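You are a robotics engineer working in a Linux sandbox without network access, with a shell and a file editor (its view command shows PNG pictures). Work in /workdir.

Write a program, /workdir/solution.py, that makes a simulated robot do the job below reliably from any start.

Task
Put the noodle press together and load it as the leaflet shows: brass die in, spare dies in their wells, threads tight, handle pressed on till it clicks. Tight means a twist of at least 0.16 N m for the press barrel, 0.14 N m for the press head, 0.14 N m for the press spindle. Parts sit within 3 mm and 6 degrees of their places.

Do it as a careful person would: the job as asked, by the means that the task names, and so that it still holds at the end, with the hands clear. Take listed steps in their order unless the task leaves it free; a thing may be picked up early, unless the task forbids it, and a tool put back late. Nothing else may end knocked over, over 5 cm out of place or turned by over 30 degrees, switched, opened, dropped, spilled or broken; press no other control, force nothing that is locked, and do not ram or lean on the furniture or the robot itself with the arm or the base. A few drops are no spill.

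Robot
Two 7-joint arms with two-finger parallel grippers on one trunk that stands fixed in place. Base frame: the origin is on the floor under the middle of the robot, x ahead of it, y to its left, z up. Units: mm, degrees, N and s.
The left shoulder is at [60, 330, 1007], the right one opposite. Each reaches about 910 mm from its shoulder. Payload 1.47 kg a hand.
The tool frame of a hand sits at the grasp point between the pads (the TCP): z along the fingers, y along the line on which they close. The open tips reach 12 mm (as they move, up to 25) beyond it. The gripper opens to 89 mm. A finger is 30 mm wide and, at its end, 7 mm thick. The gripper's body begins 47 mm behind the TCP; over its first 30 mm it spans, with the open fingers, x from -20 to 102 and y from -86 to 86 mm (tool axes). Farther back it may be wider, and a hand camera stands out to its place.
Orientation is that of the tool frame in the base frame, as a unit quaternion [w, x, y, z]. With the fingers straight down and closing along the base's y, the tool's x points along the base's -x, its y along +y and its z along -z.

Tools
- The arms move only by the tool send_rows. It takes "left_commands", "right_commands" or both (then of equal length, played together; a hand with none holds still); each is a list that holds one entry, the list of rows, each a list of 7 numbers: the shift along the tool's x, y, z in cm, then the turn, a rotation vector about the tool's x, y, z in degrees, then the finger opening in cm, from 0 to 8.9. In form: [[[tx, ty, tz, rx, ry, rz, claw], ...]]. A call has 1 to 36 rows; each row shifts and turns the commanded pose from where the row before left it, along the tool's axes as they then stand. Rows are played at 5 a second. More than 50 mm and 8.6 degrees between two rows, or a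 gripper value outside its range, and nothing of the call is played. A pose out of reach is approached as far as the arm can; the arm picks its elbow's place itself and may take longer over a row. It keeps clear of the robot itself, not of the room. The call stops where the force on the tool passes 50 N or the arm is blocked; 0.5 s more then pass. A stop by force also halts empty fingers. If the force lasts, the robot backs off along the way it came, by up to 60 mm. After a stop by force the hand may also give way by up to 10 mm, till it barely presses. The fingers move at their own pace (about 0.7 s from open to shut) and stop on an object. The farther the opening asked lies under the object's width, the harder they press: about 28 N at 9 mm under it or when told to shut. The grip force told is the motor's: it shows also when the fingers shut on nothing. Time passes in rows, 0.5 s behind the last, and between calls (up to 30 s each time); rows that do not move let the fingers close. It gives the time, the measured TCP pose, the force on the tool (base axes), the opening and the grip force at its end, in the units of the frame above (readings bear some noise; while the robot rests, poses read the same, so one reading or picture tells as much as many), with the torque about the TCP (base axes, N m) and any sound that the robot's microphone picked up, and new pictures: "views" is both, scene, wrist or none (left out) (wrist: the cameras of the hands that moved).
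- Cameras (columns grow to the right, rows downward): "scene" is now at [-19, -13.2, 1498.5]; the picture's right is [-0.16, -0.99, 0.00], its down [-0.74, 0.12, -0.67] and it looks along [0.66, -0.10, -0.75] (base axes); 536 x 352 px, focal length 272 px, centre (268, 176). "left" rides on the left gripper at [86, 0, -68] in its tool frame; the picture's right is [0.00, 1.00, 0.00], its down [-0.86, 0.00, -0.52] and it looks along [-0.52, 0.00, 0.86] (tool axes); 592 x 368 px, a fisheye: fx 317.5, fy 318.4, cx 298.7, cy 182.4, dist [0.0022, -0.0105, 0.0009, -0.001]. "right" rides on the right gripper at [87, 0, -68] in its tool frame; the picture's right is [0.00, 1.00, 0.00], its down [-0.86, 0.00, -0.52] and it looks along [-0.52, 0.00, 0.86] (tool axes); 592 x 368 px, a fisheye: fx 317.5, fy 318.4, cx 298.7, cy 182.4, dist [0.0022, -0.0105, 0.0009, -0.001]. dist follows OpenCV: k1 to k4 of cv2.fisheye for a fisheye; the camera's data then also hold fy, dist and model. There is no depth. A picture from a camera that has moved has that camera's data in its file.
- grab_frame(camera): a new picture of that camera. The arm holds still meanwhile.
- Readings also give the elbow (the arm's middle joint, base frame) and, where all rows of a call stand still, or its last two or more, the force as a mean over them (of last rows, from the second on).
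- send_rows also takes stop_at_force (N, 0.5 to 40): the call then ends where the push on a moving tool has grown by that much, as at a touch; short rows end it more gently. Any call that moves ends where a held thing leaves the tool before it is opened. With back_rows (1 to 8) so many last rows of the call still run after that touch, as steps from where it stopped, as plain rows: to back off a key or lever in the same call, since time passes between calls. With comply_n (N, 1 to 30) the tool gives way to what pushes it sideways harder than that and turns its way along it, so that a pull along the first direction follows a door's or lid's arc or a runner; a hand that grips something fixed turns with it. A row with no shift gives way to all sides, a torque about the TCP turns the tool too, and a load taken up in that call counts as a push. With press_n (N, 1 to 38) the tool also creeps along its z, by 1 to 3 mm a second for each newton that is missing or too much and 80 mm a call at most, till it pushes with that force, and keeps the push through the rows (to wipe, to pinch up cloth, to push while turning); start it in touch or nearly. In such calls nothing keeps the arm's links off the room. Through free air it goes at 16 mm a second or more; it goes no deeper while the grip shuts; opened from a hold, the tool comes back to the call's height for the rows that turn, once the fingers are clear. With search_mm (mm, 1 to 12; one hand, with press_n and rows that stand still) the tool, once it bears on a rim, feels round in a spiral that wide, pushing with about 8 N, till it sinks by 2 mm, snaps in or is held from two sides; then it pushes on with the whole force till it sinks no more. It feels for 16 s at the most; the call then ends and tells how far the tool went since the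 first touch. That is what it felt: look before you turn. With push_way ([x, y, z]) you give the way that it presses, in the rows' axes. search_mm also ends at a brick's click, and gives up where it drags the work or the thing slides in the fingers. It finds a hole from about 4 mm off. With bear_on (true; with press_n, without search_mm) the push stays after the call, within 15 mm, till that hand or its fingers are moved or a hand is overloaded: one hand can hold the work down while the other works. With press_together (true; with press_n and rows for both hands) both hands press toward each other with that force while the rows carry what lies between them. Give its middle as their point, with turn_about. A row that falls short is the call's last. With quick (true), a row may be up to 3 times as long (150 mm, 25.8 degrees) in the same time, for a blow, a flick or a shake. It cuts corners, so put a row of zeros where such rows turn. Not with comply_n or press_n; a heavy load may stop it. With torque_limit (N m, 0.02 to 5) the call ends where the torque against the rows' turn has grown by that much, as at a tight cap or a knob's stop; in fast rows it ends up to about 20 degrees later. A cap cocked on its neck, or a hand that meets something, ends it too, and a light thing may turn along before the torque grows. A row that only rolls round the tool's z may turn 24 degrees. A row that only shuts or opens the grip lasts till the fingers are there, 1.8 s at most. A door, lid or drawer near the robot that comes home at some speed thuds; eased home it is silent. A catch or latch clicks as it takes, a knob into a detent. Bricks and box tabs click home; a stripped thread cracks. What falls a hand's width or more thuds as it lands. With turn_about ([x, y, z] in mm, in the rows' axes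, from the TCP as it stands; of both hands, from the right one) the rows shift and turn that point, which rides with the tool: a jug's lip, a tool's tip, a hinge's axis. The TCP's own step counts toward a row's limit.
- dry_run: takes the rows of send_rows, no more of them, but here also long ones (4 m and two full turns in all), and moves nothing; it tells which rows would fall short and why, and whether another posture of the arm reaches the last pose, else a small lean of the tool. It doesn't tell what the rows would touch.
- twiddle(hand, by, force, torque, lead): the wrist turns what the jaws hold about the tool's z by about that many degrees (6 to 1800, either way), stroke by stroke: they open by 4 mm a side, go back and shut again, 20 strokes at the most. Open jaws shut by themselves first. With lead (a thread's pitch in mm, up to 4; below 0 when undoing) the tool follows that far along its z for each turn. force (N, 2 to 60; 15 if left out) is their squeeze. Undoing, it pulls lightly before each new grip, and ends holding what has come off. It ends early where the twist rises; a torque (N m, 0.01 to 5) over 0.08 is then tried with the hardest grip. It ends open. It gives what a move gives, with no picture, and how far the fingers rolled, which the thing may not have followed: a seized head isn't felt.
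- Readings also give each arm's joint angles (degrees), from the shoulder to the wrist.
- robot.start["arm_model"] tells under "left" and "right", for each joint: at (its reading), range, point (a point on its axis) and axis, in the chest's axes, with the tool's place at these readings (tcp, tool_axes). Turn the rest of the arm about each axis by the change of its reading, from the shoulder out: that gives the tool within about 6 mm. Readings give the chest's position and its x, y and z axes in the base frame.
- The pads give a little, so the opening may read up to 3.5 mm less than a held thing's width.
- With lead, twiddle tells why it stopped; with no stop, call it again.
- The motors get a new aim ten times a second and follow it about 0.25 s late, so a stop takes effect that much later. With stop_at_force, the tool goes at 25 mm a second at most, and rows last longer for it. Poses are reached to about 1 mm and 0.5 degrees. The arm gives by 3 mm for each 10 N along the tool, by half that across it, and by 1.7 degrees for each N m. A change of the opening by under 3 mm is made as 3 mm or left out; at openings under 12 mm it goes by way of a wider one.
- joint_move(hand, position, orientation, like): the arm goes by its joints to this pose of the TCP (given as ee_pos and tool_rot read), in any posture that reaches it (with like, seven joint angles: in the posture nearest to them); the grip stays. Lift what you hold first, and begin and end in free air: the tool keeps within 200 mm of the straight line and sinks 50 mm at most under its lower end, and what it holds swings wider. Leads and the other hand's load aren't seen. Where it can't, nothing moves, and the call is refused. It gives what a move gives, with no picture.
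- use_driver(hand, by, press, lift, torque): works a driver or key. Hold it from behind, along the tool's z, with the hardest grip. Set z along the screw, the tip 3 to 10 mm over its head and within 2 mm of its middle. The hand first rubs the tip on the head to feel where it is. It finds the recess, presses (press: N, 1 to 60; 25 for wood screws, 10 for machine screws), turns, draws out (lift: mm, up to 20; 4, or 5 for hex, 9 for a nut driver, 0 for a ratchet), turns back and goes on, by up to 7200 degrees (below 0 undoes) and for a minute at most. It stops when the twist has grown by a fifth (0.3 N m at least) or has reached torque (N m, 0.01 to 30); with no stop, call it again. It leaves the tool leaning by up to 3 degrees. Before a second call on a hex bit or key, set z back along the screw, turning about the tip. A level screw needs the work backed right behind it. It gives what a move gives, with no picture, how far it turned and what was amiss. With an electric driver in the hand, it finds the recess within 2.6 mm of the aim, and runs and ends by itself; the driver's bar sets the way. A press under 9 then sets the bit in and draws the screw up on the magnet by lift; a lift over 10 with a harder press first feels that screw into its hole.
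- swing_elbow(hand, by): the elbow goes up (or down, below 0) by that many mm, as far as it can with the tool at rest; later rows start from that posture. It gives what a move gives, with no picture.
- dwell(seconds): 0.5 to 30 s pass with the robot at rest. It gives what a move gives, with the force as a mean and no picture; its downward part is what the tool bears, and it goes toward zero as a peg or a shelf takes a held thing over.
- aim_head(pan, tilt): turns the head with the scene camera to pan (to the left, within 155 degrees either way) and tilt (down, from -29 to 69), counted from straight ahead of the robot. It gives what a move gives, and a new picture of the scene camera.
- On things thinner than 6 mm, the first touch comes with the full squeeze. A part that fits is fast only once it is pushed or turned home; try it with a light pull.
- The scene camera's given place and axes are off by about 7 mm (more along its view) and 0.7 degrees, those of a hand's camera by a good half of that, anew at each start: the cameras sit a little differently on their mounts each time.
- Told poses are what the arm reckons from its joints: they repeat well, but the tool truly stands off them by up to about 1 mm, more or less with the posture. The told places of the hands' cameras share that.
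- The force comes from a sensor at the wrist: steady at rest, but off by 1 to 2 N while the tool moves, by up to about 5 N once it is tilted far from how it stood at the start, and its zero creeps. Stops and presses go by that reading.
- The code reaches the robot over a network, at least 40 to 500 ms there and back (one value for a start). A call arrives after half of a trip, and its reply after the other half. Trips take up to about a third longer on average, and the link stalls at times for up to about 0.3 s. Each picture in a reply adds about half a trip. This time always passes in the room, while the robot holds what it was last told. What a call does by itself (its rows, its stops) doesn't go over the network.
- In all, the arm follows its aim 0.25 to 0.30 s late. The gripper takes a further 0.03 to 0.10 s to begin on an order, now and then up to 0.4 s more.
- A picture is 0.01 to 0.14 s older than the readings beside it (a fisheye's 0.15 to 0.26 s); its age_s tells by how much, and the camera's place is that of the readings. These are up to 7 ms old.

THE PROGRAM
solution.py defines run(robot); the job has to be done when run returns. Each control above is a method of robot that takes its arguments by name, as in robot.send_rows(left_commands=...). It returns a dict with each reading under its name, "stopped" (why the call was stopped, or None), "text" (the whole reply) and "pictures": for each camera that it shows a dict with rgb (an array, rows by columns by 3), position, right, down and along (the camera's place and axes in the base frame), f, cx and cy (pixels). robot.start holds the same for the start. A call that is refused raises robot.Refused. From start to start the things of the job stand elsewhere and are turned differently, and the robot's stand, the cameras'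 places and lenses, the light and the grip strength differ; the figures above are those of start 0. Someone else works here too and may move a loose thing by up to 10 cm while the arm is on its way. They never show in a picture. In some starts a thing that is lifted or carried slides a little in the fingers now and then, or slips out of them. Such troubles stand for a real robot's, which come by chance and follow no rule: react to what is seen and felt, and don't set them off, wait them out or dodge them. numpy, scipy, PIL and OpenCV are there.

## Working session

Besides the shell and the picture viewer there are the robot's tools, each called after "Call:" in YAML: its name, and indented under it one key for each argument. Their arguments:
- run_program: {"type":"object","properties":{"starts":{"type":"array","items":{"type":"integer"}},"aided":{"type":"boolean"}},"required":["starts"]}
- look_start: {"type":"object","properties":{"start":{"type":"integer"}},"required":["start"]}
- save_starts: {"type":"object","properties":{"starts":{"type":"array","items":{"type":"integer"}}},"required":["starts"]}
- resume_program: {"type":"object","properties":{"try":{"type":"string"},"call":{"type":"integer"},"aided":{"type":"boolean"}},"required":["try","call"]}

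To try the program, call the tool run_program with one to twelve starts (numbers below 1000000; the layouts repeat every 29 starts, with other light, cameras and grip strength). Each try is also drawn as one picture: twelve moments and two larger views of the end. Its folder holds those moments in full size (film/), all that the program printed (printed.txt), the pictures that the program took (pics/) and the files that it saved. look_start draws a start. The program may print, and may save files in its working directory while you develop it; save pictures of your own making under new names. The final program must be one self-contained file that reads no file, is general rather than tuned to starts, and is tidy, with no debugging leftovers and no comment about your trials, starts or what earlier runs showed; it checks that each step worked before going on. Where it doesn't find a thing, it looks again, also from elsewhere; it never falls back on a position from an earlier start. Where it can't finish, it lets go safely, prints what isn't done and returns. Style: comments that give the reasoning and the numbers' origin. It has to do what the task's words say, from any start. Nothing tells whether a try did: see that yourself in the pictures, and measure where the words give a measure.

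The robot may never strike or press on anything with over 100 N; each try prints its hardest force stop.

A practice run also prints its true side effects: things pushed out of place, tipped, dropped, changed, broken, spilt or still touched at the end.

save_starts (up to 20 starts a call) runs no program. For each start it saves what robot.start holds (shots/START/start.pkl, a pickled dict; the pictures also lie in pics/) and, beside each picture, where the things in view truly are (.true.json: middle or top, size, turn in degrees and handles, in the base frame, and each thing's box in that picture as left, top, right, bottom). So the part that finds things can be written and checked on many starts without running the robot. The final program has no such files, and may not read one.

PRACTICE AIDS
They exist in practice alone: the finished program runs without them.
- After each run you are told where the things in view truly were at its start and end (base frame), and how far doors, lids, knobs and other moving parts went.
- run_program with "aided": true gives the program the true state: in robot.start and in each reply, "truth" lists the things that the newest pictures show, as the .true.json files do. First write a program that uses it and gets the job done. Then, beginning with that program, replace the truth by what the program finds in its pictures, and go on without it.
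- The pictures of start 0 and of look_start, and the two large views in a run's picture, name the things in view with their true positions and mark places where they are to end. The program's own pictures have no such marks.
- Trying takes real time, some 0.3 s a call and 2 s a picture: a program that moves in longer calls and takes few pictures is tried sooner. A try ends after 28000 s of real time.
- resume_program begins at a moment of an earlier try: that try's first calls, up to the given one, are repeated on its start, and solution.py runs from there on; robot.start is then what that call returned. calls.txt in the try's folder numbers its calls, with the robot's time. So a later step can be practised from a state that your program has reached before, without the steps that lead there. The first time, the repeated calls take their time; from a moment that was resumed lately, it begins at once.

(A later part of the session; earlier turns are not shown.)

```bash
cd /workdir && cat new/f_job.py
```

```text
# ---------------------------------------------------------------- the job

class Job:
    TRIES = 12      # for each step; a fallen part can take several of them to get back on its feet
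    # Where to try a part when it lands on its opening's rim: rings of about its clearance.
    PROBES = [0 * UP] + [radius * unit(angle) for radius, step in ((1.3, 90), (2.6, 45))
                         for angle in range(0, 360, step)]

    def __init__(self, robot):
        self.robot = robot
        self.bench = Bench()
        self.arms = [Arm(robot, "left"), Arm(robot, "right")]
        self.eyes = Eyes(self.bench)
        self.planner = Planner(self.bench, self.arms)
        self.busy = self.arms[1]    # the arm that is over the work; the other one is parked
        self.surveys = 0
        self.troubled = False   # the last step did not come to its end
        self.tables = {}        # the table's height as each camera has measured it
        self.twists = {}        # the greatest that each thread has borne

    # ---- moving about ----

    def home(self, arm):
        return Pose(self.bench.point(540, arm.sign * 420, 240), 0.0, 20.0)

    def park(self):
        arm = self.busy
        if arm.move(*route(self.bench, arm, self.home(arm), arm.gap), rest=2):
            raise Trouble(f"the {arm.side} hand met something on its way back")
        arm.sync()
        if arm.wound():
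            arm.unwind(self.home(arm))

    def travel(self, arm, goal, gap=None):
        if self.busy is not arm or arm.flipped():
            self.park()
        self.busy = arm
        arm.go(*route(self.bench, arm, goal, arm.gap if gap is None else gap), gap=gap)

    def backed(self, arm, pose, distance):
        """The pose, drawn back along the fingers by as much of this as there is reach and room."""
        poses = pose.moved(-np.linspace(distance, 0, 10)[:, None] * pose.axes[:, 2])
        good = arm.reaches(poses) & (self.bench.clearance(poses, hand_balls(70)) > 10)
        return pose._replace(p=poses.p[good.argmax()]) if good.any() else pose

    # ---- looking ----

    def survey(self):
        """Both cameras look over their halves of the table, each time from somewhat elsewhere."""
        ahead, aside = ((0, 0), (-40, 50), (0, -40))[self.surveys % 3]
        self.surveys += 1
        for arm in sorted(self.arms, key=lambda arm: arm is not self.busy):
            arm.views = []
            for y, lean in ((50, 50), (160, 36), (270, 50), (380, 36))[::1 if arm is self.busy else -1]:
                place = self.bench.point(600 + ahead, arm.sign * (y + aside) - 50, 280)
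                self.travel(arm, Pose(place, 0.0, lean), gap=60)
                arm.views.append(arm.look())
            if arm.mount is None:
                arm.mount = self.eyes.seat(arm.views)
        self.eyes.survey([view for arm in self.arms for view in arm.views])

    def regard(self, arm, point, distance, swing=0, wanted=15, aside=0):
        """A view of a point with the lean nearest to the wanted one that serves, or None."""
        heading = arm.radial(point) + swing
        for lean in sorted(range(10, 62, 5), key=lambda lean: abs(lean - wanted - 1)):
            # The point is kept a little above the picture's middle, off the fingers.
            ahead = View.SEAT + distance * np.array([-0.45, 0, 0.89]) + (0, aside, 0)
            pose = Pose(point - tool(heading, lean) @ ahead, heading, lean)
            if arm.reaches(pose, bend=5) and self.bench.clearance(pose, hand_balls(60))[0] > 20:
                self.travel(arm, pose, gap=60)
                return arm.look()
        return None

    def inspect(self, arm, part):
        """Look down into a part's opening, and measure the press anew."""
        lean = (35, 25, 15)[self.surveys % 3]       # after trouble, with the glare elsewhere
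        for distance in range(190, 360, 40):
            view = self.regard(arm, self.bench.target(part.name, part.rim), distance, 0, lean)
            if view is not None:
                self.eyes.refit(view)
                return view
        raise Trouble(f"the {arm.side} camera cannot get over the press")

    def calibrate(self, arm):
        """Views of the stand from several sides and heights, with it in the middle and at the
        sides of the picture, fix the camera's true mount and the table's height."""
        views = [self.regard(arm, self.bench.target("", 10), *how) for how in (
            (270, 0, 25, -150), (270, 0, 25, 150), (240, 60, 25), (220, 20, 45), (215, 0, 15), (240, -60, 25))]
        views = [view for view in views if view is not None]
        if len(views) < 3:
            raise Trouble(f"the {arm.side} camera cannot get round the stand")
        arm.mount, self.bench.stand = self.eyes.calibrate(views, arm.mount)
        for view in arm.views:
            view.mounted(arm.mount)
        self.tables[arm.side] = self.bench.stand.foot[2]
        self.bench.stand = self.bench.stand.moved((self.bench.table - self.bench.stand.foot[2]) * UP)
        self.bench.level(np.mean(list(self.tables.values())))

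    def get_ready(self):
        if self.bench.stand is None:
            self.survey()
        for arm in self.arms[::-1]:
            if arm.side not in self.tables:
                self.calibrate(arm)

    # ---- picking up and setting down ----

    def lifted(self, arm, pose):
        """The pose, raised until the load is free of holder or tube, but so little that a part
        stays on its foot if it slips."""
        poses = pose.moved(np.arange(11, 42, 3)[:, None] * UP)
        free = self.bench.clearance(poses, arm.hold.balls()) > 6
        return pose._replace(p=poses.p[free.argmax() if free.any() else -1])

    def pick(self, plan):
        arm, part, bench = plan.arm, plan.hold.part, self.bench
        name, rise = part.name, plan.rise()
        if self.busy.wound():
            self.park()
        # First from high enough to clear the part if it has been moved a little, then from close by.
        for back, span in ((80, 42), (0, 6)):
            self.travel(arm, self.backed(arm, plan.grasp(bench.loose[name]).moved(rise), back), gap=plan.opening)
            spot, likeness = self.eyes.locate(arm.look(), name, span)
            if likeness < SEEN * LOOKS[name][0] / 0.7 or np.linalg.norm(spot.foot - bench.loose[name].foot) > 12:
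                raise Trouble(f"the {name} is no longer where it was")
            bench.loose[name] = spot
        pose = plan.grasp(spot)
        arm.go(pose.moved(rise - 8 * UP))
        if arm.move(pose, step=5, stop_at_force=6) and arm.now().p[2] > pose.p[2] + 3:
            raise Trouble(f"the fingers met something on their way down to the {name}")
        if not arm.reply["stopped"]:
            arm.settle(pose)
        else:
            arm.move(arm.now().moved(UP))       # off the table, so that the jaws can close
        self.eyes.fallen.add(name)
        if name == "dough":
            # It dents from 7 N; 4 mm under its width is 2 N, which carries it.  Squeezed and in the
            # fingers' shade it has no clear edges to measure.
            arm.grip(part.width - 4, plan.hold)
            if arm.read("finger_force") < 1.6:      # the jaws' least step adds about 2.5 N
                arm.grip(part.width - 7, plan.hold)
        else:
            if plan.opening > part.width + 21:      # a bar that is swung into line rides up on the pads
                arm.grip(0)
                arm.grip(part.width + 8)
            arm.grip(0, plan.hold)
            spot, likeness = self.eyes.locate(arm.look(), name, 4)
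            if likeness < 0.5 * SEEN:
                arm.grip(plan.opening)
                raise Trouble(f"the {name} sits wrongly in the jaws")
        arm.hold = plan.hold.measured(arm.hand(), spot)
        del bench.loose[name]
        arm.go(self.lifted(arm, arm.now()), step=10)

    def let_go(self, arm):
        plan = Plan(arm, arm.hold, arm.now(), tilt=arm.hold.lean - arm.now().lean)
        arm.grip(arm.hold.part.width + 12)
        arm.go(arm.now().moved(plan.rise()), step=12)

    def set_down(self, arm, pose, slack=0):
        """Carry the held part to this pose on the table and leave it there.  It may hang lower by `slack`."""
        name = arm.hold.part.name
        self.travel(arm, self.lifted(arm, pose).moved(slack * UP))
        arm.move(pose.moved(-6 * UP), step=2, stop_at_force=3)
        self.bench.loose[name] = self.bench.settled(name, arm.hold.spot(arm.hand()))
        self.let_go(arm)

    def examine(self, name):
        """Look at a fallen part from three sides.  Slanting views tell it from a rim that it lies on."""
        middle = self.bench.loose[name].place(SHAPES[name].middle)
        arm = min(self.arms, key=lambda arm: np.linalg.norm(middle - arm.shoulder) - 100 * (arm is self.busy))
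        views = [self.regard(arm, middle, 190, -35 * side, lean, 120 * side)
                 or self.regard(arm, middle, 260, 0, 10, 140 * side) for side, lean in ((-1, 10), (0, 45), (1, 10))]
        views = [view for view in views if view is not None]
        if views:
            self.eyes.study(views, name)

    def stand_up(self, part):
        """Take a part to a free place, and turn it toward upright on the way."""
        if part.name == "head" and self.bench.loose["head"].tilt > 1:
            part = part._replace(width=62, band=(0, 12.5))      # its disc covers the knob
        # As deep a hold as there is room for; in an opening, the rim is in the fingers' way.
        collar = 2 * SHAPES[part.name].tubes[0, 6] > part.width + 2
        low = part.band[0] + 2 if collar else -np.inf
        for sunk in range(0, 25, 3):
            plan = self.planner.carry(part._replace(low=low, sunk=sunk), False)
            if plan is not None:
                self.pick(plan)
                return self.set_down(plan.arm, plan.put)
        self.shove(PARTS[part.name])

    def shove(self, part):
        """Push a part that lies too far out or too close to something to where a hand can take it."""
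        plan = self.planner.shove(part)
        if plan is None:
            raise Trouble(f"no hand can take the {part.name} where it is")
        arm, pose, shift = plan
        self.travel(arm, pose.moved(60 * UP), gap=0)
        if arm.move(pose, step=5, stop_at_force=5):
            raise Trouble(f"the fingers met something on their way down behind the {part.name}")
        arm.move(pose.moved(shift), step=5, stop_at_force=6)
        back = arm.now().moved(-10 * shift / np.linalg.norm(shift))
        self.bench.loose[part.name] = self.bench.loose[part.name].moved((back.p - pose.p) * (1, 1, 0))
        self.eyes.fallen.add(part.name)
        arm.go(back, back.moved(60 * UP), step=12)

    def fetch(self, part):
        """Pick a part up and carry it to just over its opening, and measure the press from there."""
        bench, name = self.bench, part.name
        for _ in range(6):
            if name not in bench.loose:
                self.eyes.fallen.add(name)
                raise Trouble(f"the {name} is not to be seen")
            if name in self.eyes.fallen:
                self.examine(name)
            # Only a part that rests flat on the table sits in the hand as it is reckoned to.
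            # The spindle cannot be stood up there, so it goes in from lying, or from wherever it stands.
            spot = bench.loose[name]
            flat = resting(name, bench.point(0, 0), 0, part.lies[0] * (name == "spindle"))
            ready = (abs(spot.tilt - flat.tilt) < 1 and abs(spot.foot[2] - flat.foot[2]) < 1
                     or name == "spindle" and spot.tilt < 1)
            plan = self.planner.carry(part, True) if ready else None
            if plan is not None:
                break
            self.stand_up(part)
        else:
            raise Trouble(f"the {name} cannot be brought to where a hand can use it")
        arm = plan.arm
        if name in WELLS:
            self.inspect(arm, part)
        self.pick(plan)
        self.travel(arm, arm.hold.pose(bench.target(name, part.hover), plan.put.heading))
        view = arm.look()
        arm.hold, stand = self.eyes.slide(view, arm.hold), bench.stand
        self.eyes.refit(view, arm.hold)
        # From as low as the wells, the picture only tells that the press is still there.  Elsewhere the load
        # hides part of it, so what differs by less than the two pictures' doubt is taken by half.
        shift = bench.stand.foot - stand.foot
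        if name in WELLS or np.linalg.norm(shift) < 4:
            bench.stand = stand.moved(shift / 2 * (name not in WELLS))
        return plan

    def foot_height(self, arm):
        return arm.hand().place(arm.hold.foot)[2] - self.bench.table

    def lower(self, plan, offset, height, force=4, pushes=3):
        """Let the part down beside its target by `offset` until it touches or its foot is at
        `height`.  Within the opening's chamfer further pushes guide it in.  Tells the foot's height."""
        arm, part = plan.arm, plan.hold.part

        def pose(height):
            return arm.hold.pose(self.bench.target(part.name, height) + offset, plan.put.heading)

        if self.foot_height(arm) < part.rim + 4:
            arm.go(arm.now().moved((part.rim + 5 - self.foot_height(arm)) * UP), step=5)
        arm.go(pose(part.rim + 5), step=10)
        arm.settle(pose(part.rim + 5))
        for _ in range(pushes):
            arm.move(pose(height), step=1.5, stop_at_force=force)
            if not part.rest + 2 < self.foot_height(arm) < part.rim - 1:
                break
        return self.foot_height(arm)

    def set_in(self, part):
        """Dies, dough and piston are lowered into their openings and let go."""
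        bench, name = self.bench, part.name
        # A part may have fallen into its place.  A die can hang there askew, 3 mm aside or 4 mm too high.
        if name.endswith("die") and bench.astray(name) < 6:
            self.examine(name)
        if bench.astray(name) < (2.5 if name.endswith("die") else 6):
            del bench.loose[name]
        for _ in range(3):
            if name in bench.loose:
                plan = self.fetch(part)
                if not any(self.lower(plan, offset, part.rest - 3 * (name in WELLS)) < part.rest + 2.5
                           for offset in self.PROBES):
                    raise Trouble(f"the {name} does not go in")
                self.let_go(plan.arm)
                bench.fit(name, part.home)
            if self.eyes.seated(self.inspect(self.busy, part), name):
                return
            if name not in bench.loose:
                self.eyes.fallen.add(name)
                break
        raise Trouble(f"the {name} is not in its place")

    # ---- threads ----

    def turn(self, arm, axis, heading, step, pitch=0.0, **options):
        """Turn the hand about the upright line through `axis`, following a thread's pitch."""
        start = arm.aimed()
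        poses = [Pose(axis + turned(angle * UP) @ (start.p - axis) + pitch * angle / 360 * UP,
                      start.heading + angle, start.lean) for angle in spaced(0, heading - start.heading, step)]
        return arm.play(poses, **options)

    def tighten(self, plan, axis, zero, name):
        """Go on in steps of 2 degrees, of about 0.1 N m, while the hand has sweep left.  Tells whether
        the twist got to 1.6 times what is asked: that margin is about eight times the reading's noise."""
        arm = plan.arm
        while arm.aimed().heading > plan.put.heading - plan.sweep + 1:
            self.turn(arm, axis, arm.aimed().heading - 2, 2, rest=3)
            twist = arm.twist(axis) - zero
            self.twists[name] = max(self.twists.get(name, 0), twist)
            if twist >= 1.6 * PARTS[name].tight:
                return True
        return False

    def engage(self, part):
        """Set a part on its thread and give it a first turn; a light pull tells if it has caught."""
        plan = self.fetch(part)
        arm = plan.arm
        for offset in self.PROBES:
            if self.lower(plan, offset, part.rest - 5) > part.rest + 3.5:
                continue
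            arm.move(arm.aimed().moved(-1.5 * UP))
            self.turn(arm, self.bench.target("", 0) + offset, plan.put.heading - plan.sweep, 7, part.pitch,
                      torque_limit=0.13)
            arm.sync()
            before, angle = arm.now(), plan.put.heading - arm.now().heading
            arm.move(before.moved(5 * UP), step=1.5, rest=2)    # the arm gives: about 4 N
            if arm.now().p[2] < before.p[2] + 3:
                arm.move(before)
                self.bench.fit(part.name, part.rest - part.pitch * angle / 360)
                return self.let_go(arm)
        raise Trouble(f"the {part.name}'s thread does not catch")

    def screw_on(self, part):
        """Stroke by stroke, since the tool's own axis cannot be set upright that far out."""
        bench, name = self.bench, part.name
        if name not in bench.fitted:
            self.engage(part)
        plan = self.planner.in_place(part, self.busy)
        arm, first, height = plan.arm, plan.put.heading, bench.fitted[name].foot[2]
        self.travel(arm, plan.hold.pose(bench.target("", height), first).moved(plan.rise()), gap=part.width + 12)
        self.eyes.refit(arm.look())
        axis, seated = bench.target("", 0), 0
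        pose = plan.hold.pose(bench.target("", height), first)
        if arm.move(pose, step=5, stop_at_force=6):
            raise Trouble(f"the fingers met something on their way down to the {name}")
        # Pads slip and strokes are cut short, so twice the thread's turns are allowed for.
        for _ in range(int(((height - part.home) / part.pitch + 0.5) * 720 / plan.sweep) + 2):
            arm.sync()
            arm.move(plan.hold.pose(bench.target("", height), first), rest=2)
            arm.grip(0, plan.hold)
            # A stop takes effect 0.25 s late, so the stroke is slow where the seat may come.
            near = height - part.home < part.pitch * (plan.sweep + 40) / 360
            stopped = self.turn(arm, axis, first - plan.sweep, 3.4 if near else 7, part.pitch, torque_limit=0.13)
            height = max(height - part.pitch * (first - arm.now().heading) / 360, part.home)
            bench.fit(name, height)
            arm.grip(part.width + 12)
            tight = False
            if stopped and near:
                # The sensor's zero changes with the wrist's turn, so it is read here, with open jaws.
                zero = arm.twist(axis)
                arm.grip(0, plan.hold)
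                tight = self.tighten(plan, axis, zero, name)
                arm.grip(part.width + 12)
            # On the thin spindle the pads may slip before it is tight; the handle finishes that.
            seated += height == part.home or bool(stopped and near)
            if tight or name == "spindle" and seated > 1:
                bench.fit(name, part.home)
                return arm.go(arm.now().moved(plan.rise()), step=12)
            self.turn(arm, axis, first, 8)
        raise Trouble(f"the {name} does not get tight")

    # ---- the handle ----

    def key(self, plan, offset):
        """Turn the handle on the spindle's top under a light push until it drops onto the square."""
        arm, part, axis = plan.arm, plan.hold.part, self.bench.target("", 0) + offset
        top = self.lower(plan, offset, part.rest - 4, force=3, pushes=1)
        if top > part.rim - 6:
            zero = arm.twist(axis)
            arm.move(arm.aimed().moved(-3 * UP))
            for heading in spaced(plan.put.heading, plan.put.heading - plan.sweep, 4):
                self.turn(arm, axis, heading, 4, rest=2)
                if arm.twist(axis) - zero > 0.1:    # just on, and wedged: back to the middle of its play
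                    self.turn(arm, axis, heading + 7, 7, rest=2)
                    break
                if self.foot_height(arm) < top - 2.2:
                    break
            # Friction may hold it halfway; each push starts afresh from where the square has led the hand.
            for _ in range(3):
                before = self.foot_height(arm)
                arm.sync()
                arm.move(arm.now().moved((part.rest - 4 - before) * UP), step=1.5, stop_at_force=5)
                if not part.rest + 2 < self.foot_height(arm) < before - 1:
                    break
        return self.foot_height(arm) < part.rim - 7

    def fit_handle(self, part):
        bench = self.bench
        if part.name not in bench.fitted:
            plan = self.fetch(part)
            arm = plan.arm
            arm.heard.clear()
            offset = next((offset for offset in self.PROBES if self.key(plan, offset)), None)
            if offset is None:
                raise Trouble("the handle does not find the spindle's square")
            # A handle that has given way in the jaws is as low as one that is on the square, but it
            # cannot twist the spindle.  Like a ratchet it is set on anew when the sweep is used up.
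            axis, rounds = bench.target("", 0) + offset, 0
            while not self.tighten(plan, axis, arm.twist(axis), "spindle") and not self.clicked(arm):
                rounds += 1
                self.turn(arm, axis, arm.aimed().heading + 5, 5)
                if rounds > 4 or not self.key(plan, offset):
                    raise Trouble("the handle does not tighten the spindle")
            bench.fit(part.name, part.rest, arm.hold.spot(arm.hand()).way)
            self.let_go(arm)
        self.click(part)

    @staticmethod
    def clicked(arm):
        return any("snap" in sound or "click" in sound for sound in arm.heard)

    def click(self, part):
        """The pads would slide on the hub, so the shut fingertips push on its top."""
        arm, top = self.busy, self.bench.target("", part.rest + part.height)
        heading = arm.radial(top)
        for lean in range(8, 50, 2):    # leaning, they touch with their low edge
            pose = Pose(top - tool(heading, lean) @ (-14, 0, tip(0)), heading, lean)
            if arm.reaches(pose.moved(15 * UP)):
                break
        self.travel(arm, pose.moved(15 * UP), gap=0)
        arm.grip(0)
        arm.move(pose.moved(-6 * UP), step=1.5, stop_at_force=4)
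        # The arm gives about 1 mm for each N, and ends a push that keeps it 35 mm off its aim.  A catch
        # takes up to 35 N, and friction adds to that.  So the steps, which also take out any side force,
        # end in one stroke to 44 N; the robot stops at 50.
        for _ in range(12):
            force, give = arm.force(), arm.hand().foot - arm.aim.foot
            if self.clicked(arm):
                break
            if give[2] > 26:
                arm.move(arm.aimed().moved(give - give * 44 / max(force[2], 20)), rest=3)
                break
            arm.move(arm.aimed().moved(force * (0.3, 0.3, 0) - 3 * UP), rest=3)
        arm.move(pose.moved(15 * UP), step=10)
        arm.sync()
        if not self.clicked(arm):
            raise Trouble("the handle has not clicked")

    # ---- trouble ----

    def free_hand(self):
        """Leave what the hand holds where it is safe, and lift the hand off the work."""
        arm = self.busy
        arm.sync()
        pull = 5 + np.clip(arm.force()[2], 0, 30)   # a push that ends counts as a change of force, too
        if arm.hold is not None and not arm.move(arm.now().moved(25 * UP), step=4, stop_at_force=pull):
            part = arm.hold.part
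            if part.name == "spindle" and "holder" in self.bench.loose and abs(arm.hold.lean) < 62:
                holder = self.bench.loose["holder"].foot
                pose = arm.hold.pose(holder, arm.radial(holder))
            else:
                pose = self.planner.rid(arm)
            if pose is not None:
                return self.set_down(arm, pose, PARTS[part.name].slack)
        # It is fast on the press, or gone.
        arm.grip(min(max(arm.read("finger_gap") + 12, arm.gap), 89))
        arm.move(arm.now().moved(30 * UP), step=6, stop_at_force=10)
        arm.sync()

    def attempt(self, step, *arguments):
        """Whether the step got done; after any trouble the hand is freed and the table looked over."""
        for _ in range(self.TRIES):
            try:
                if self.troubled:
                    self.free_hand()
                    self.survey()
                self.troubled = True
                step(*arguments)
                self.troubled = False
                return True
            except (Trouble, self.robot.Refused) as trouble:
                print(f"Trouble: {trouble}.")
        return False

    def work(self):
        for arm in self.arms:
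            arm.unwind(self.home(arm))
        left = list(PARTS)
        if self.attempt(self.get_ready):
            for name, part in PARTS.items():
                step = self.screw_on if part.pitch else self.fit_handle if name == "handle" else self.set_in
                # Each part of the press needs those before it; the spare dies need none.
                if (name == left[0] or name in WELLS) and self.attempt(step, part):
                    left.remove(name)
        self.attempt(self.park)
        left += [f"{name}'s thread" for name, part in PARTS.items()
                 if name not in left and self.twists.get(name, 0) < part.tight]
        print(f"Not done: {', '.join(left)}." if left else "The press is assembled and loaded.")


def run(robot):
    Job(robot).work()
```

```bash
cd /workdir && cat new/a_head.py; cat dev/t34.py
```

```text
"""Assemble and load the noodle press in the order of its leaflet.

1 stand, 2 brass die, 3 barrel, 4 dough, 5 piston, 6 head, 7 spindle, 8 handle,
9 spare dies (seen from the label: black in the left well, silver in the right).

Every place is measured by laying a model of the thing over the edges in the hand cameras'
pictures; the cameras are first calibrated on the fingers and the stand.  Units are mm,
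degrees, N and N m.  Heights count from the table top.
"""
from itertools import product
from typing import NamedTuple

import cv2
import numpy as np
from scipy.sparse import coo_matrix
from scipy.sparse.csgraph import dijkstra
from scipy.spatial.transform import Rotation

UP = np.array([0.0, 0.0, 1.0])


class Trouble(Exception):
    """A step did not go as it should; it may be tried again."""


# ---------------------------------------------------------------- geometry

def unit(angle):
    return np.array([np.cos(np.radians(angle)), np.sin(np.radians(angle)), 0.0])


def bearing(v):
    return np.degrees(np.arctan2(v[..., 1], v[..., 0]))


def wrap(angle, period=360):
    return (angle + period / 2) % period - period / 2


def turned(rotvec):
    return Rotation.from_rotvec(rotvec, degrees=True).as_matrix()


def rotvec(matrix):
    return Rotation.from_matrix(matrix).as_rotvec(degrees=True)


def lattice(*axes):
    """All combinations of these values, one to a row."""
    return np.stack(np.meshgrid(*axes, indexing="ij"), -1).reshape(-1, len(axes))


def spaced(first, last, step):
    """From `first` (left out) to `last` in even steps of at most `step`."""
    return np.linspace(first, last, int(np.ceil(abs(last - first) / step - 1e-6)) + 1)[1:]


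def tool(heading, lean):
    """Tool axes with a level closing line: the camera's side points to `heading`, and the
    fingertips are swung from straight down toward that side by `lean`."""
    ahead, c, s = unit(heading), np.cos(np.radians(lean)), np.sin(np.radians(lean))
    return np.column_stack([c * ahead + s * UP, unit(heading - 90), s * ahead - c * UP])


def tip(gap):
    """How far the fingertips reach beyond the TCP; they swing on parallel links."""
    return np.interp(gap, [0, 22, 36, 46, 56, 70, 89], [24.7, 25, 24.5, 23.6, 22, 18.7, 12.3])


class Pose(NamedTuple):
    """Where a tool is."""
    p: np.ndarray
    heading: float
    lean: float

    @property
    def axes(self):
        return tool(self.heading, self.lean)

    def moved(self, shift):
        return self._replace(p=self.p + shift)

    def toward(self, other, share):
        return Pose(*(a + (b - a) * share for a, b in zip(self, other)))


class Spot(NamedTuple):
    """Where a thing is: the middle of its foot, and its own axes as columns."""
    foot: np.ndarray
    axes: np.ndarray

    @classmethod
    def at(cls, foot, way=0.0, tilt=0.0):
        """Its x points to `way`, and its top is tipped toward there by `tilt`."""
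        return cls(np.asarray(foot, float), turned(way * UP) @ turned((0, tilt, 0)))

    @property
    def way(self):
        return bearing(self.axes[:, 1]) - 90

    @property
    def tilt(self):
        return np.degrees(np.arccos(np.clip(self.axes[2, 2], -1, 1)))

    def place(self, points):
        return self.foot + np.asarray(points) @ self.axes.T

    def local(self, points):
        return (points - self.foot) @ self.axes

    def moved(self, shift):
        return self._replace(foot=self.foot + shift)

    def tubes(self, shape):
        tubes = shape.tubes.copy()
        tubes[:, :6] = self.place(tubes[:, :6].reshape(-1, 3)).reshape(-1, 6)
        return tubes


def tube(outer, low, high, inner=0.0, x=0.0, y=0.0):
    """An upright tube as a row of: one end, the other end, outer and inner radius."""
    return [x, y, low, x, y, high, outer, inner]


def extent(tubes, way):
    """How far these tubes reach along a direction."""
    axis = tubes[:, 3:6] - tubes[:, :3]
    across = np.linalg.norm(np.cross(axis, way), axis=1) / np.linalg.norm(axis, axis=1)
    return (np.maximum(tubes[:, :3] @ way, tubes[:, 3:6] @ way) + tubes[:, 6] * across).max()


# ---------------------------------------------------------------- the press and its parts

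class Part(NamedTuple):
    name: str
    height: float
    width: float        # between the pads
    band: tuple         # the heights between which it has that width
    low: float          # at the press no finger may reach below this height over its foot
    rim: float          # height of the opening that its foot enters
    rest: float         # height of its foot when the hand has put it in
    home: float         # height of its foot in the finished press
    lies: tuple         # the tilts at which it can lie when it has fallen
    pitch: float = 0    # of its right-hand thread
    tight: float = 0    # twist that the task asks for
    sunk: float = 0     # how deep it lies in something, once it has fallen

    @property
    def slack(self):
        """How far it can slide before it leaves the pads."""
        return self.band[1] - self.low

    @property
    def hover(self):
        """The height at which its foot is brought over the press, so that it clears it after any slide."""
        return self.rim + self.slack + 2


# In the leaflet's order.  `low` keeps the fingers off the rim that the part enters, off the
# head's disc and off the spindle's holder.  Dough and piston slide the last way by themselves.
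PARTS = {row[0]: Part(*row) for row in [
    ("brass die", 18, 46, (0, 18), 4.5, 60, 56, 52, (90,)),
    ("barrel", 90, 54, (11, 90), 52, 60, 58, 52, (94, 180), 3, 0.16),
    ("dough", 44, 43, (0, 44), 24, 142, 121, 70, (90,)),
    ("piston", 24, 46, (0, 24), 11, 142, 133, 114, (90,)),
    ("head", 32, 34, (14, 32), 15.5, 142, 139, 133, (129, 180), 3, 0.14),
    ("spindle", 76, 22, (49, 64), 40, 166, 158, 138, (84,), 4, 0.14),
    ("handle", 20, 26, (0, 20), 3, 214, 203, 202, (90,)),
    ("black die", 18, 46, (0, 18), 4, 16.5, 13, 13, (90,)),
    ("silver die", 18, 46, (0, 18), 4, 16.5, 13, 13, (90,)),
]}
# In the stand's own axes: x away from the label's side, y to the left.
WELLS = {"black die": (-11.8, 69.9), "silver die": (-11.8, -69.9)}
PLATE = (61.6, 101.5, 10.8)     # half depth, half length, height
LABEL = (-51.0, 7.0, 38.3)      # middle, half depth, half length
LEAFLET = (210.0, 265.0, 20.0)  # half width, height, and how far its front leans back


class Shape(NamedTuple):
    tubes: np.ndarray
    plate: bool = False

    @property
    def middle(self):
        return self.tubes[:, 5].max() / 2 * UP


# The edges as the cameras see them; chamfers take up to 2 mm off the true sizes.
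SHAPES = {name: Shape(np.array(tubes, float), name == "stand") for name, tubes in {
    "stand": [tube(39.3, 45, 51.3, 18.5), tube(26.9, 51.3, 59.5, 24.1),
              *(tube(25.6, 13.6, 14.1, 0, *well) for well in WELLS.values())],
    "holder": [tube(20.5, 0, 3.4), tube(14.3, 3.4, 17, 6)],
    **{f"{kind} die": [tube(23, 1.5, 16.5), tube(21.6, 16.5, 18)] for kind in ("brass", "silver", "black")},
    "barrel": [tube(32, 0, 10.4, 28), tube(26.3, 10.4, 88.5, 23.8)],
    "dough": [tube(20.8, 0, 42)],
    "piston": [tube(22.6, 0, 22)],
    "head": [tube(30.8, 0, 12.5), tube(15.7, 12.5, 30.6), tube(8.8, 30.6, 31, 6.4)],
    "spindle": [tube(5.5, 0, 49), tube(10.6, 49, 62.9), tube(4.4, 62.9, 74.2)],
    "handle": [tube(13, 1, 19), tube(12, 19, 20),
               *([s * 18.8, 0, 10, s * 54.3, 0, 10, 9.4, 0] for s in (-1, 1))],
}.items()}

# How a thing looks from above: the share of its edges that shows clearly, and its brightness,
# greenness and blueness as logarithms against the table's wood.
LOOKS = {
    "holder": (0.65, -0.73, -0.17, -0.17),
    "brass die": (0.75, -0.47, -0.04, -0.33),
    "silver die": (0.75, 0.28, 0.16, 0.47),
    "black die": (0.86, -0.68, 0.16, 0.46),
    "barrel": (0.63, -0.38, 0.03, 0.10),
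    "dough": (0.65, 0.17, 0.11, 0.28),
    "piston": (0.87, -0.28, -0.70, -0.51),
    "head": (0.75, -0.70, 0.64, 0.71),
    "spindle": (0.40, -0.36, 0.07, 0.24),
    "handle": (0.55, -0.41, -0.16, -0.20),
}


def resting(name, under, way, tilt):
    """The spot of a thing that rests with its middle over the point `under`."""
    spot = Spot.at(np.zeros(3), way, tilt)
    rise = extent(spot.tubes(SHAPES[name]), -UP) + 0.5 if tilt else 0   # 0.5 for the chamfers
    return spot.moved(under - spot.place(SHAPES[name].middle) * (1, 1, 0) + rise * UP)


class Hold(NamedTuple):
    """How a part sits in the hand: it is upright when the tool leans by `lean`, the middle of
    its foot is at `foot` in tool axes, and its x is turned by `skew` from the heading."""
    part: Part
    lean: float
    foot: np.ndarray
    skew: float = 0.0

    @classmethod
    def planned(cls, part, lean, first=0, last=0):
        """The hold in which the pads cover most of the part's band, nearest to its middle, or None.
        The fingers stay above `low`, and off what the part rests on at its first and its last tilt;
        the part stays off the palm."""
        end, up = tip(part.width), tool(0, lean)[2]
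        tubes = Spot(np.zeros(3), tool(0, lean).T).tubes(SHAPES[part.name])
        middles = lattice(np.arange(-30, 30.1, 0.5), [0], end + np.arange(-35, 15, 0.5))
        feet = middles - np.mean(part.band) * up
        x, _, z = (feet[:, None] + np.linspace(*part.band, 15)[:, None] * up).T
        cover = np.sqrt(np.clip(np.min([15 - np.abs(x), end - z, z - end + 35], axis=0), 0, 15)).mean(0)
        cover *= 1 - np.linalg.norm(middles - (0, 0, end - 17), axis=1) / 1000
        corners = lattice((-15, 15), [0], (end, end - 45))
        cover *= (corners @ up).min() - feet @ up >= part.low
        for tilt, clear in ((first, 1.5 + part.sunk), (last, 1.5)):
            down = -tool(0, lean - tilt)[2]
            cover *= (corners @ down).max() + clear <= feet @ down + extent(tubes, down)
        cover *= extent(tubes, -UP) - feet[:, 2] < 42
        enough = cover.max() * np.ptp(part.band) > 10       # as 6 mm of it, 3 mm inside the pad
        return cls(part, lean, feet[cover.argmax()]) if enough else None

    def pose(self, foot, heading, tilt=0.0):
        """The tool's pose that has the foot at `foot` and the top tipped toward the heading."""
        return Pose(foot - tool(heading, self.lean - tilt) @ self.foot, heading, self.lean - tilt)

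    def spot(self, hand):
        """The part's spot, from the tool's."""
        return Spot(hand.place(self.foot), hand.axes @ tool(0, self.lean).T @ turned(self.skew * UP))

    def measured(self, hand, spot):
        """The hold that has the part at `spot`; the jaws centre it between them."""
        axes = hand.axes.T @ spot.axes
        lean = self.lean + wrap(np.degrees(np.arctan2(axes[0, 2], -axes[2, 2])) - self.lean)
        skew = bearing(tool(0, lean) @ axes[:, 0]) if self.part.name == "handle" else 0.0
        return Hold(self.part, lean, hand.local(spot.foot) * (1, 0, 1), wrap(skew, 180))

    def balls(self):
        """The part as balls (x, y, z, radius) in tool axes."""
        spot, balls = self.spot(Spot(np.zeros(3), np.eye(3))), []
        for row in spot.tubes(SHAPES[self.part.name]):
            a, b, radius = row[:3], row[3:6], min(row[6], 8)
            ring = np.array([unit(angle)[:2] for angle in range(0, 360, 60)]) @ np.linalg.svd([b - a])[2][1:]
            inset = (b - a) * min(radius / np.linalg.norm(b - a), 0.5)
            balls += [[*(end + (row[6] - radius) * out), radius + 1]
                      for end in (a + inset, b - inset) for out in (ring if row[6] > 11 else ring[:1] * 0)]
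        return np.array(balls)


def hand_balls(gap):
    """The hand as balls (x, y, z, radius) in tool axes: fingers, links, body, camera, wrist."""
    half, end = gap / 2, tip(gap)
    side = [(x, half + r, end - back, r) for x in (-11.5, 0, 11.5)
            for back, r in ((3.5, 3.5), (14, 6), (26, 6), (38, 7))]
    side += [(0, half + 18, end - 55, 15), (0, max(half + 32, 46), -54, 16)]
    side += [(0, 26, z, r) for z, r in ((-76, 30), (-105, 34), (-130, 37))]
    side += [(-45, 10, -92, 14), (-45, 10, -112, 14), (0, 14, -172, 40)]
    middle = [(93, 0, -82, 21), (60, 0, -110, 14), (0, 0, -205, 48), (0, 0, -255, 70)]
    return np.array(side + [(x, -y, z, r) for x, y, z, r in side] + middle, float)


class Bench:
    """What is known of the table: the things on it, and how far the press has grown."""

    def __init__(self):
        self.table = 735.0      # only a first guess; the calibration measures it
        self.stand = None
        self.leaflet = None     # the middle of its lower front edge, with x pointing behind it
        self.loose = {}         # the spots of what lies about
        self.fitted = {}        # the spots of the parts that are in, in the stand's axes

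    def point(self, x, y, height=0.0):
        return np.array([x, y, self.table + height])

    def level(self, table):
        shift = (table - self.table) * UP
        self.table, self.stand = table, self.stand.moved(shift)
        self.loose = {name: spot.moved(shift) for name, spot in self.loose.items()}

    def target(self, name, height):
        return self.stand.place((*WELLS.get(name, (0, 0)), height))

    def fit(self, name, height, way=0.0):
        self.fitted[name] = Spot.at((*WELLS.get(name, (0, 0)), height), way - self.stand.way)
        self.loose.pop(name, None)

    def press(self):
        """The stand with all that is screwed to it."""
        return Shape(np.vstack([SHAPES["stand"].tubes] + [
            spot.tubes(SHAPES[name]) for name, spot in self.fitted.items() if PARTS[name].pitch]), True)

    def tubes(self, *skip):
        """All that is round, but for the things named."""
        tubes = [np.zeros((0, 8))]
        tubes += [spot.tubes(SHAPES[name]) for name, spot in self.loose.items() if name not in skip]
        if self.stand is not None:
            tubes += [self.stand.tubes(Shape(spot.tubes(SHAPES[name])))
                      for name, spot in self.fitted.items() if not PARTS[name].pitch and name not in skip]
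            if "stand" not in skip:
                tubes.append(self.stand.tubes(self.press()))
        return np.vstack(tubes)

    def astray(self, name):
        """How far a loose part is from its place."""
        home = self.target(name, PARTS[name].home)
        return np.linalg.norm(self.loose[name].foot - home) if name in self.loose else np.inf

    def in_holder(self, spot):
        return "holder" in self.loose and np.linalg.norm(spot.foot - self.loose["holder"].foot) < 6 and spot.tilt < 1

    def floor(self, point):
        """The height of what a thing at this point lies on."""
        on_plate = (np.abs(self.stand.local(point))[:2] < PLATE[:2]).all()
        return self.table + on_plate * (PLATE[2] + 1)

    def settled(self, name, spot):
        """The nearest spot at which a part rests flat."""
        middle = spot.place(SHAPES[name].middle)
        tilt = min((0, 180, *PARTS[name].lies), key=lambda tilt: abs(tilt - spot.tilt))
        way = bearing(spot.axes[:, 2]) if tilt % 180 else spot.way
        return resting(name, np.r_[middle[:2], self.floor(middle)], way, tilt)

    def room(self, points, *skip):
        """The distance from each point to the nearest thing on the table, up to 110 mm."""
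        room = np.full(len(points), 110.0)
        tubes = self.tubes(*skip)
        if self.stand is not None:
            tubes = np.vstack([tubes, self.stand.tubes(Shape(np.array([tube(40, 0, 45)])))])    # its legs
            beyond = np.abs(self.stand.local(points)) - PLATE - UP
            room = np.minimum(room, np.linalg.norm(np.maximum(beyond, 0), axis=1) + np.minimum(beyond.max(1), 0))
        middles, halves = (tubes[:, :3] + tubes[:, 3:6]) / 2, (tubes[:, 3:6] - tubes[:, :3]) / 2
        for middle, half, radius in zip(middles, halves, tubes[:, 6]):
            length, offset = np.linalg.norm(half), points - middle
            square = np.einsum("ij,ij->i", offset, offset)
            near = np.flatnonzero(square < (room + length + radius + 2) ** 2)
            along = offset[near] @ half / length
            beside, over = np.sqrt(np.abs(square[near] - along ** 2)) - radius - 0.5, np.abs(along) - length - 1
            gap = np.where(np.minimum(beside, over) > 0, np.hypot(beside, over), np.maximum(beside, over))
            room[near] = np.minimum(room[near], gap)
        if self.leaflet is not None:
            (x, y, z), (half, height, slope) = self.leaflet.local(points).T, LEAFLET
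            front = z * np.sin(np.radians(slope)) - x * np.cos(np.radians(slope))
            room = np.minimum(room, np.max([front, np.abs(y) - half - 10, z - height], axis=0))
        return room

    def clearance(self, pose, balls, *skip):
        """The least distance from these balls to the things, for each place in `pose`.  The table
        counts only for the hand's bulk: fingers and load are meant to come down to it."""
        centres = np.atleast_2d(pose.p)[:, None] + balls[:, :3] @ pose.axes.T
        room = self.room(centres.reshape(-1, 3), *skip).reshape(centres.shape[:2])
        room = np.where(balls[:, 3] > 10, np.minimum(room, centres[..., 2] - self.table), room)
        return (room - balls[:, 3]).min(1)
from t14 import *
for x,y in [(x,y) for x in (600,640,780,800,820,840) for y in (-150,-50,50)][int(sys.argv[1])::2]:
    j=setup(7); b=j.bench; out=[]
    b.stand=b.stand.moved(np.array([x,y,735])-b.stand.foot); b.leaflet=Spot.at((max(x+110,900),-80,735),0)
    if x<700:
        for n,s in list(b.loose.items()):
            if np.linalg.norm(s.foot-b.stand.foot)<160: b.loose[n]=s.moved((0,330*np.sign(s.foot[1]-y)+y-s.foot[1],0))
    for a in j.arms: put(a,j.home(a))
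    for n,part in PARTS.items():
        p=j.planner.carry(part,True)
        s=n[:3]+(' FAIL' if p is None else f' {p.arm.side[0]}{p.hold.lean}/{p.sweep}')
        if p is None:
            s+='('+','.join(a.side[0]+str(l) for a in j.arms for l in range(-40,62,10) if (h:=Hold.planned(part,l)) is not None and j.planner.at_press(a,h)[1] is not None)+')'
        b.fit(n,part.home)
        if part.pitch:
            try: q=j.planner.in_place(part,j.arms[1]); s+=f">{q.arm.side[0]}{q.hold.lean}/{q.sweep}"
            except Trouble: s+='>NOTURN'
        out.append(s)
    print(x,y,'|'.join(out),flush=True)
```

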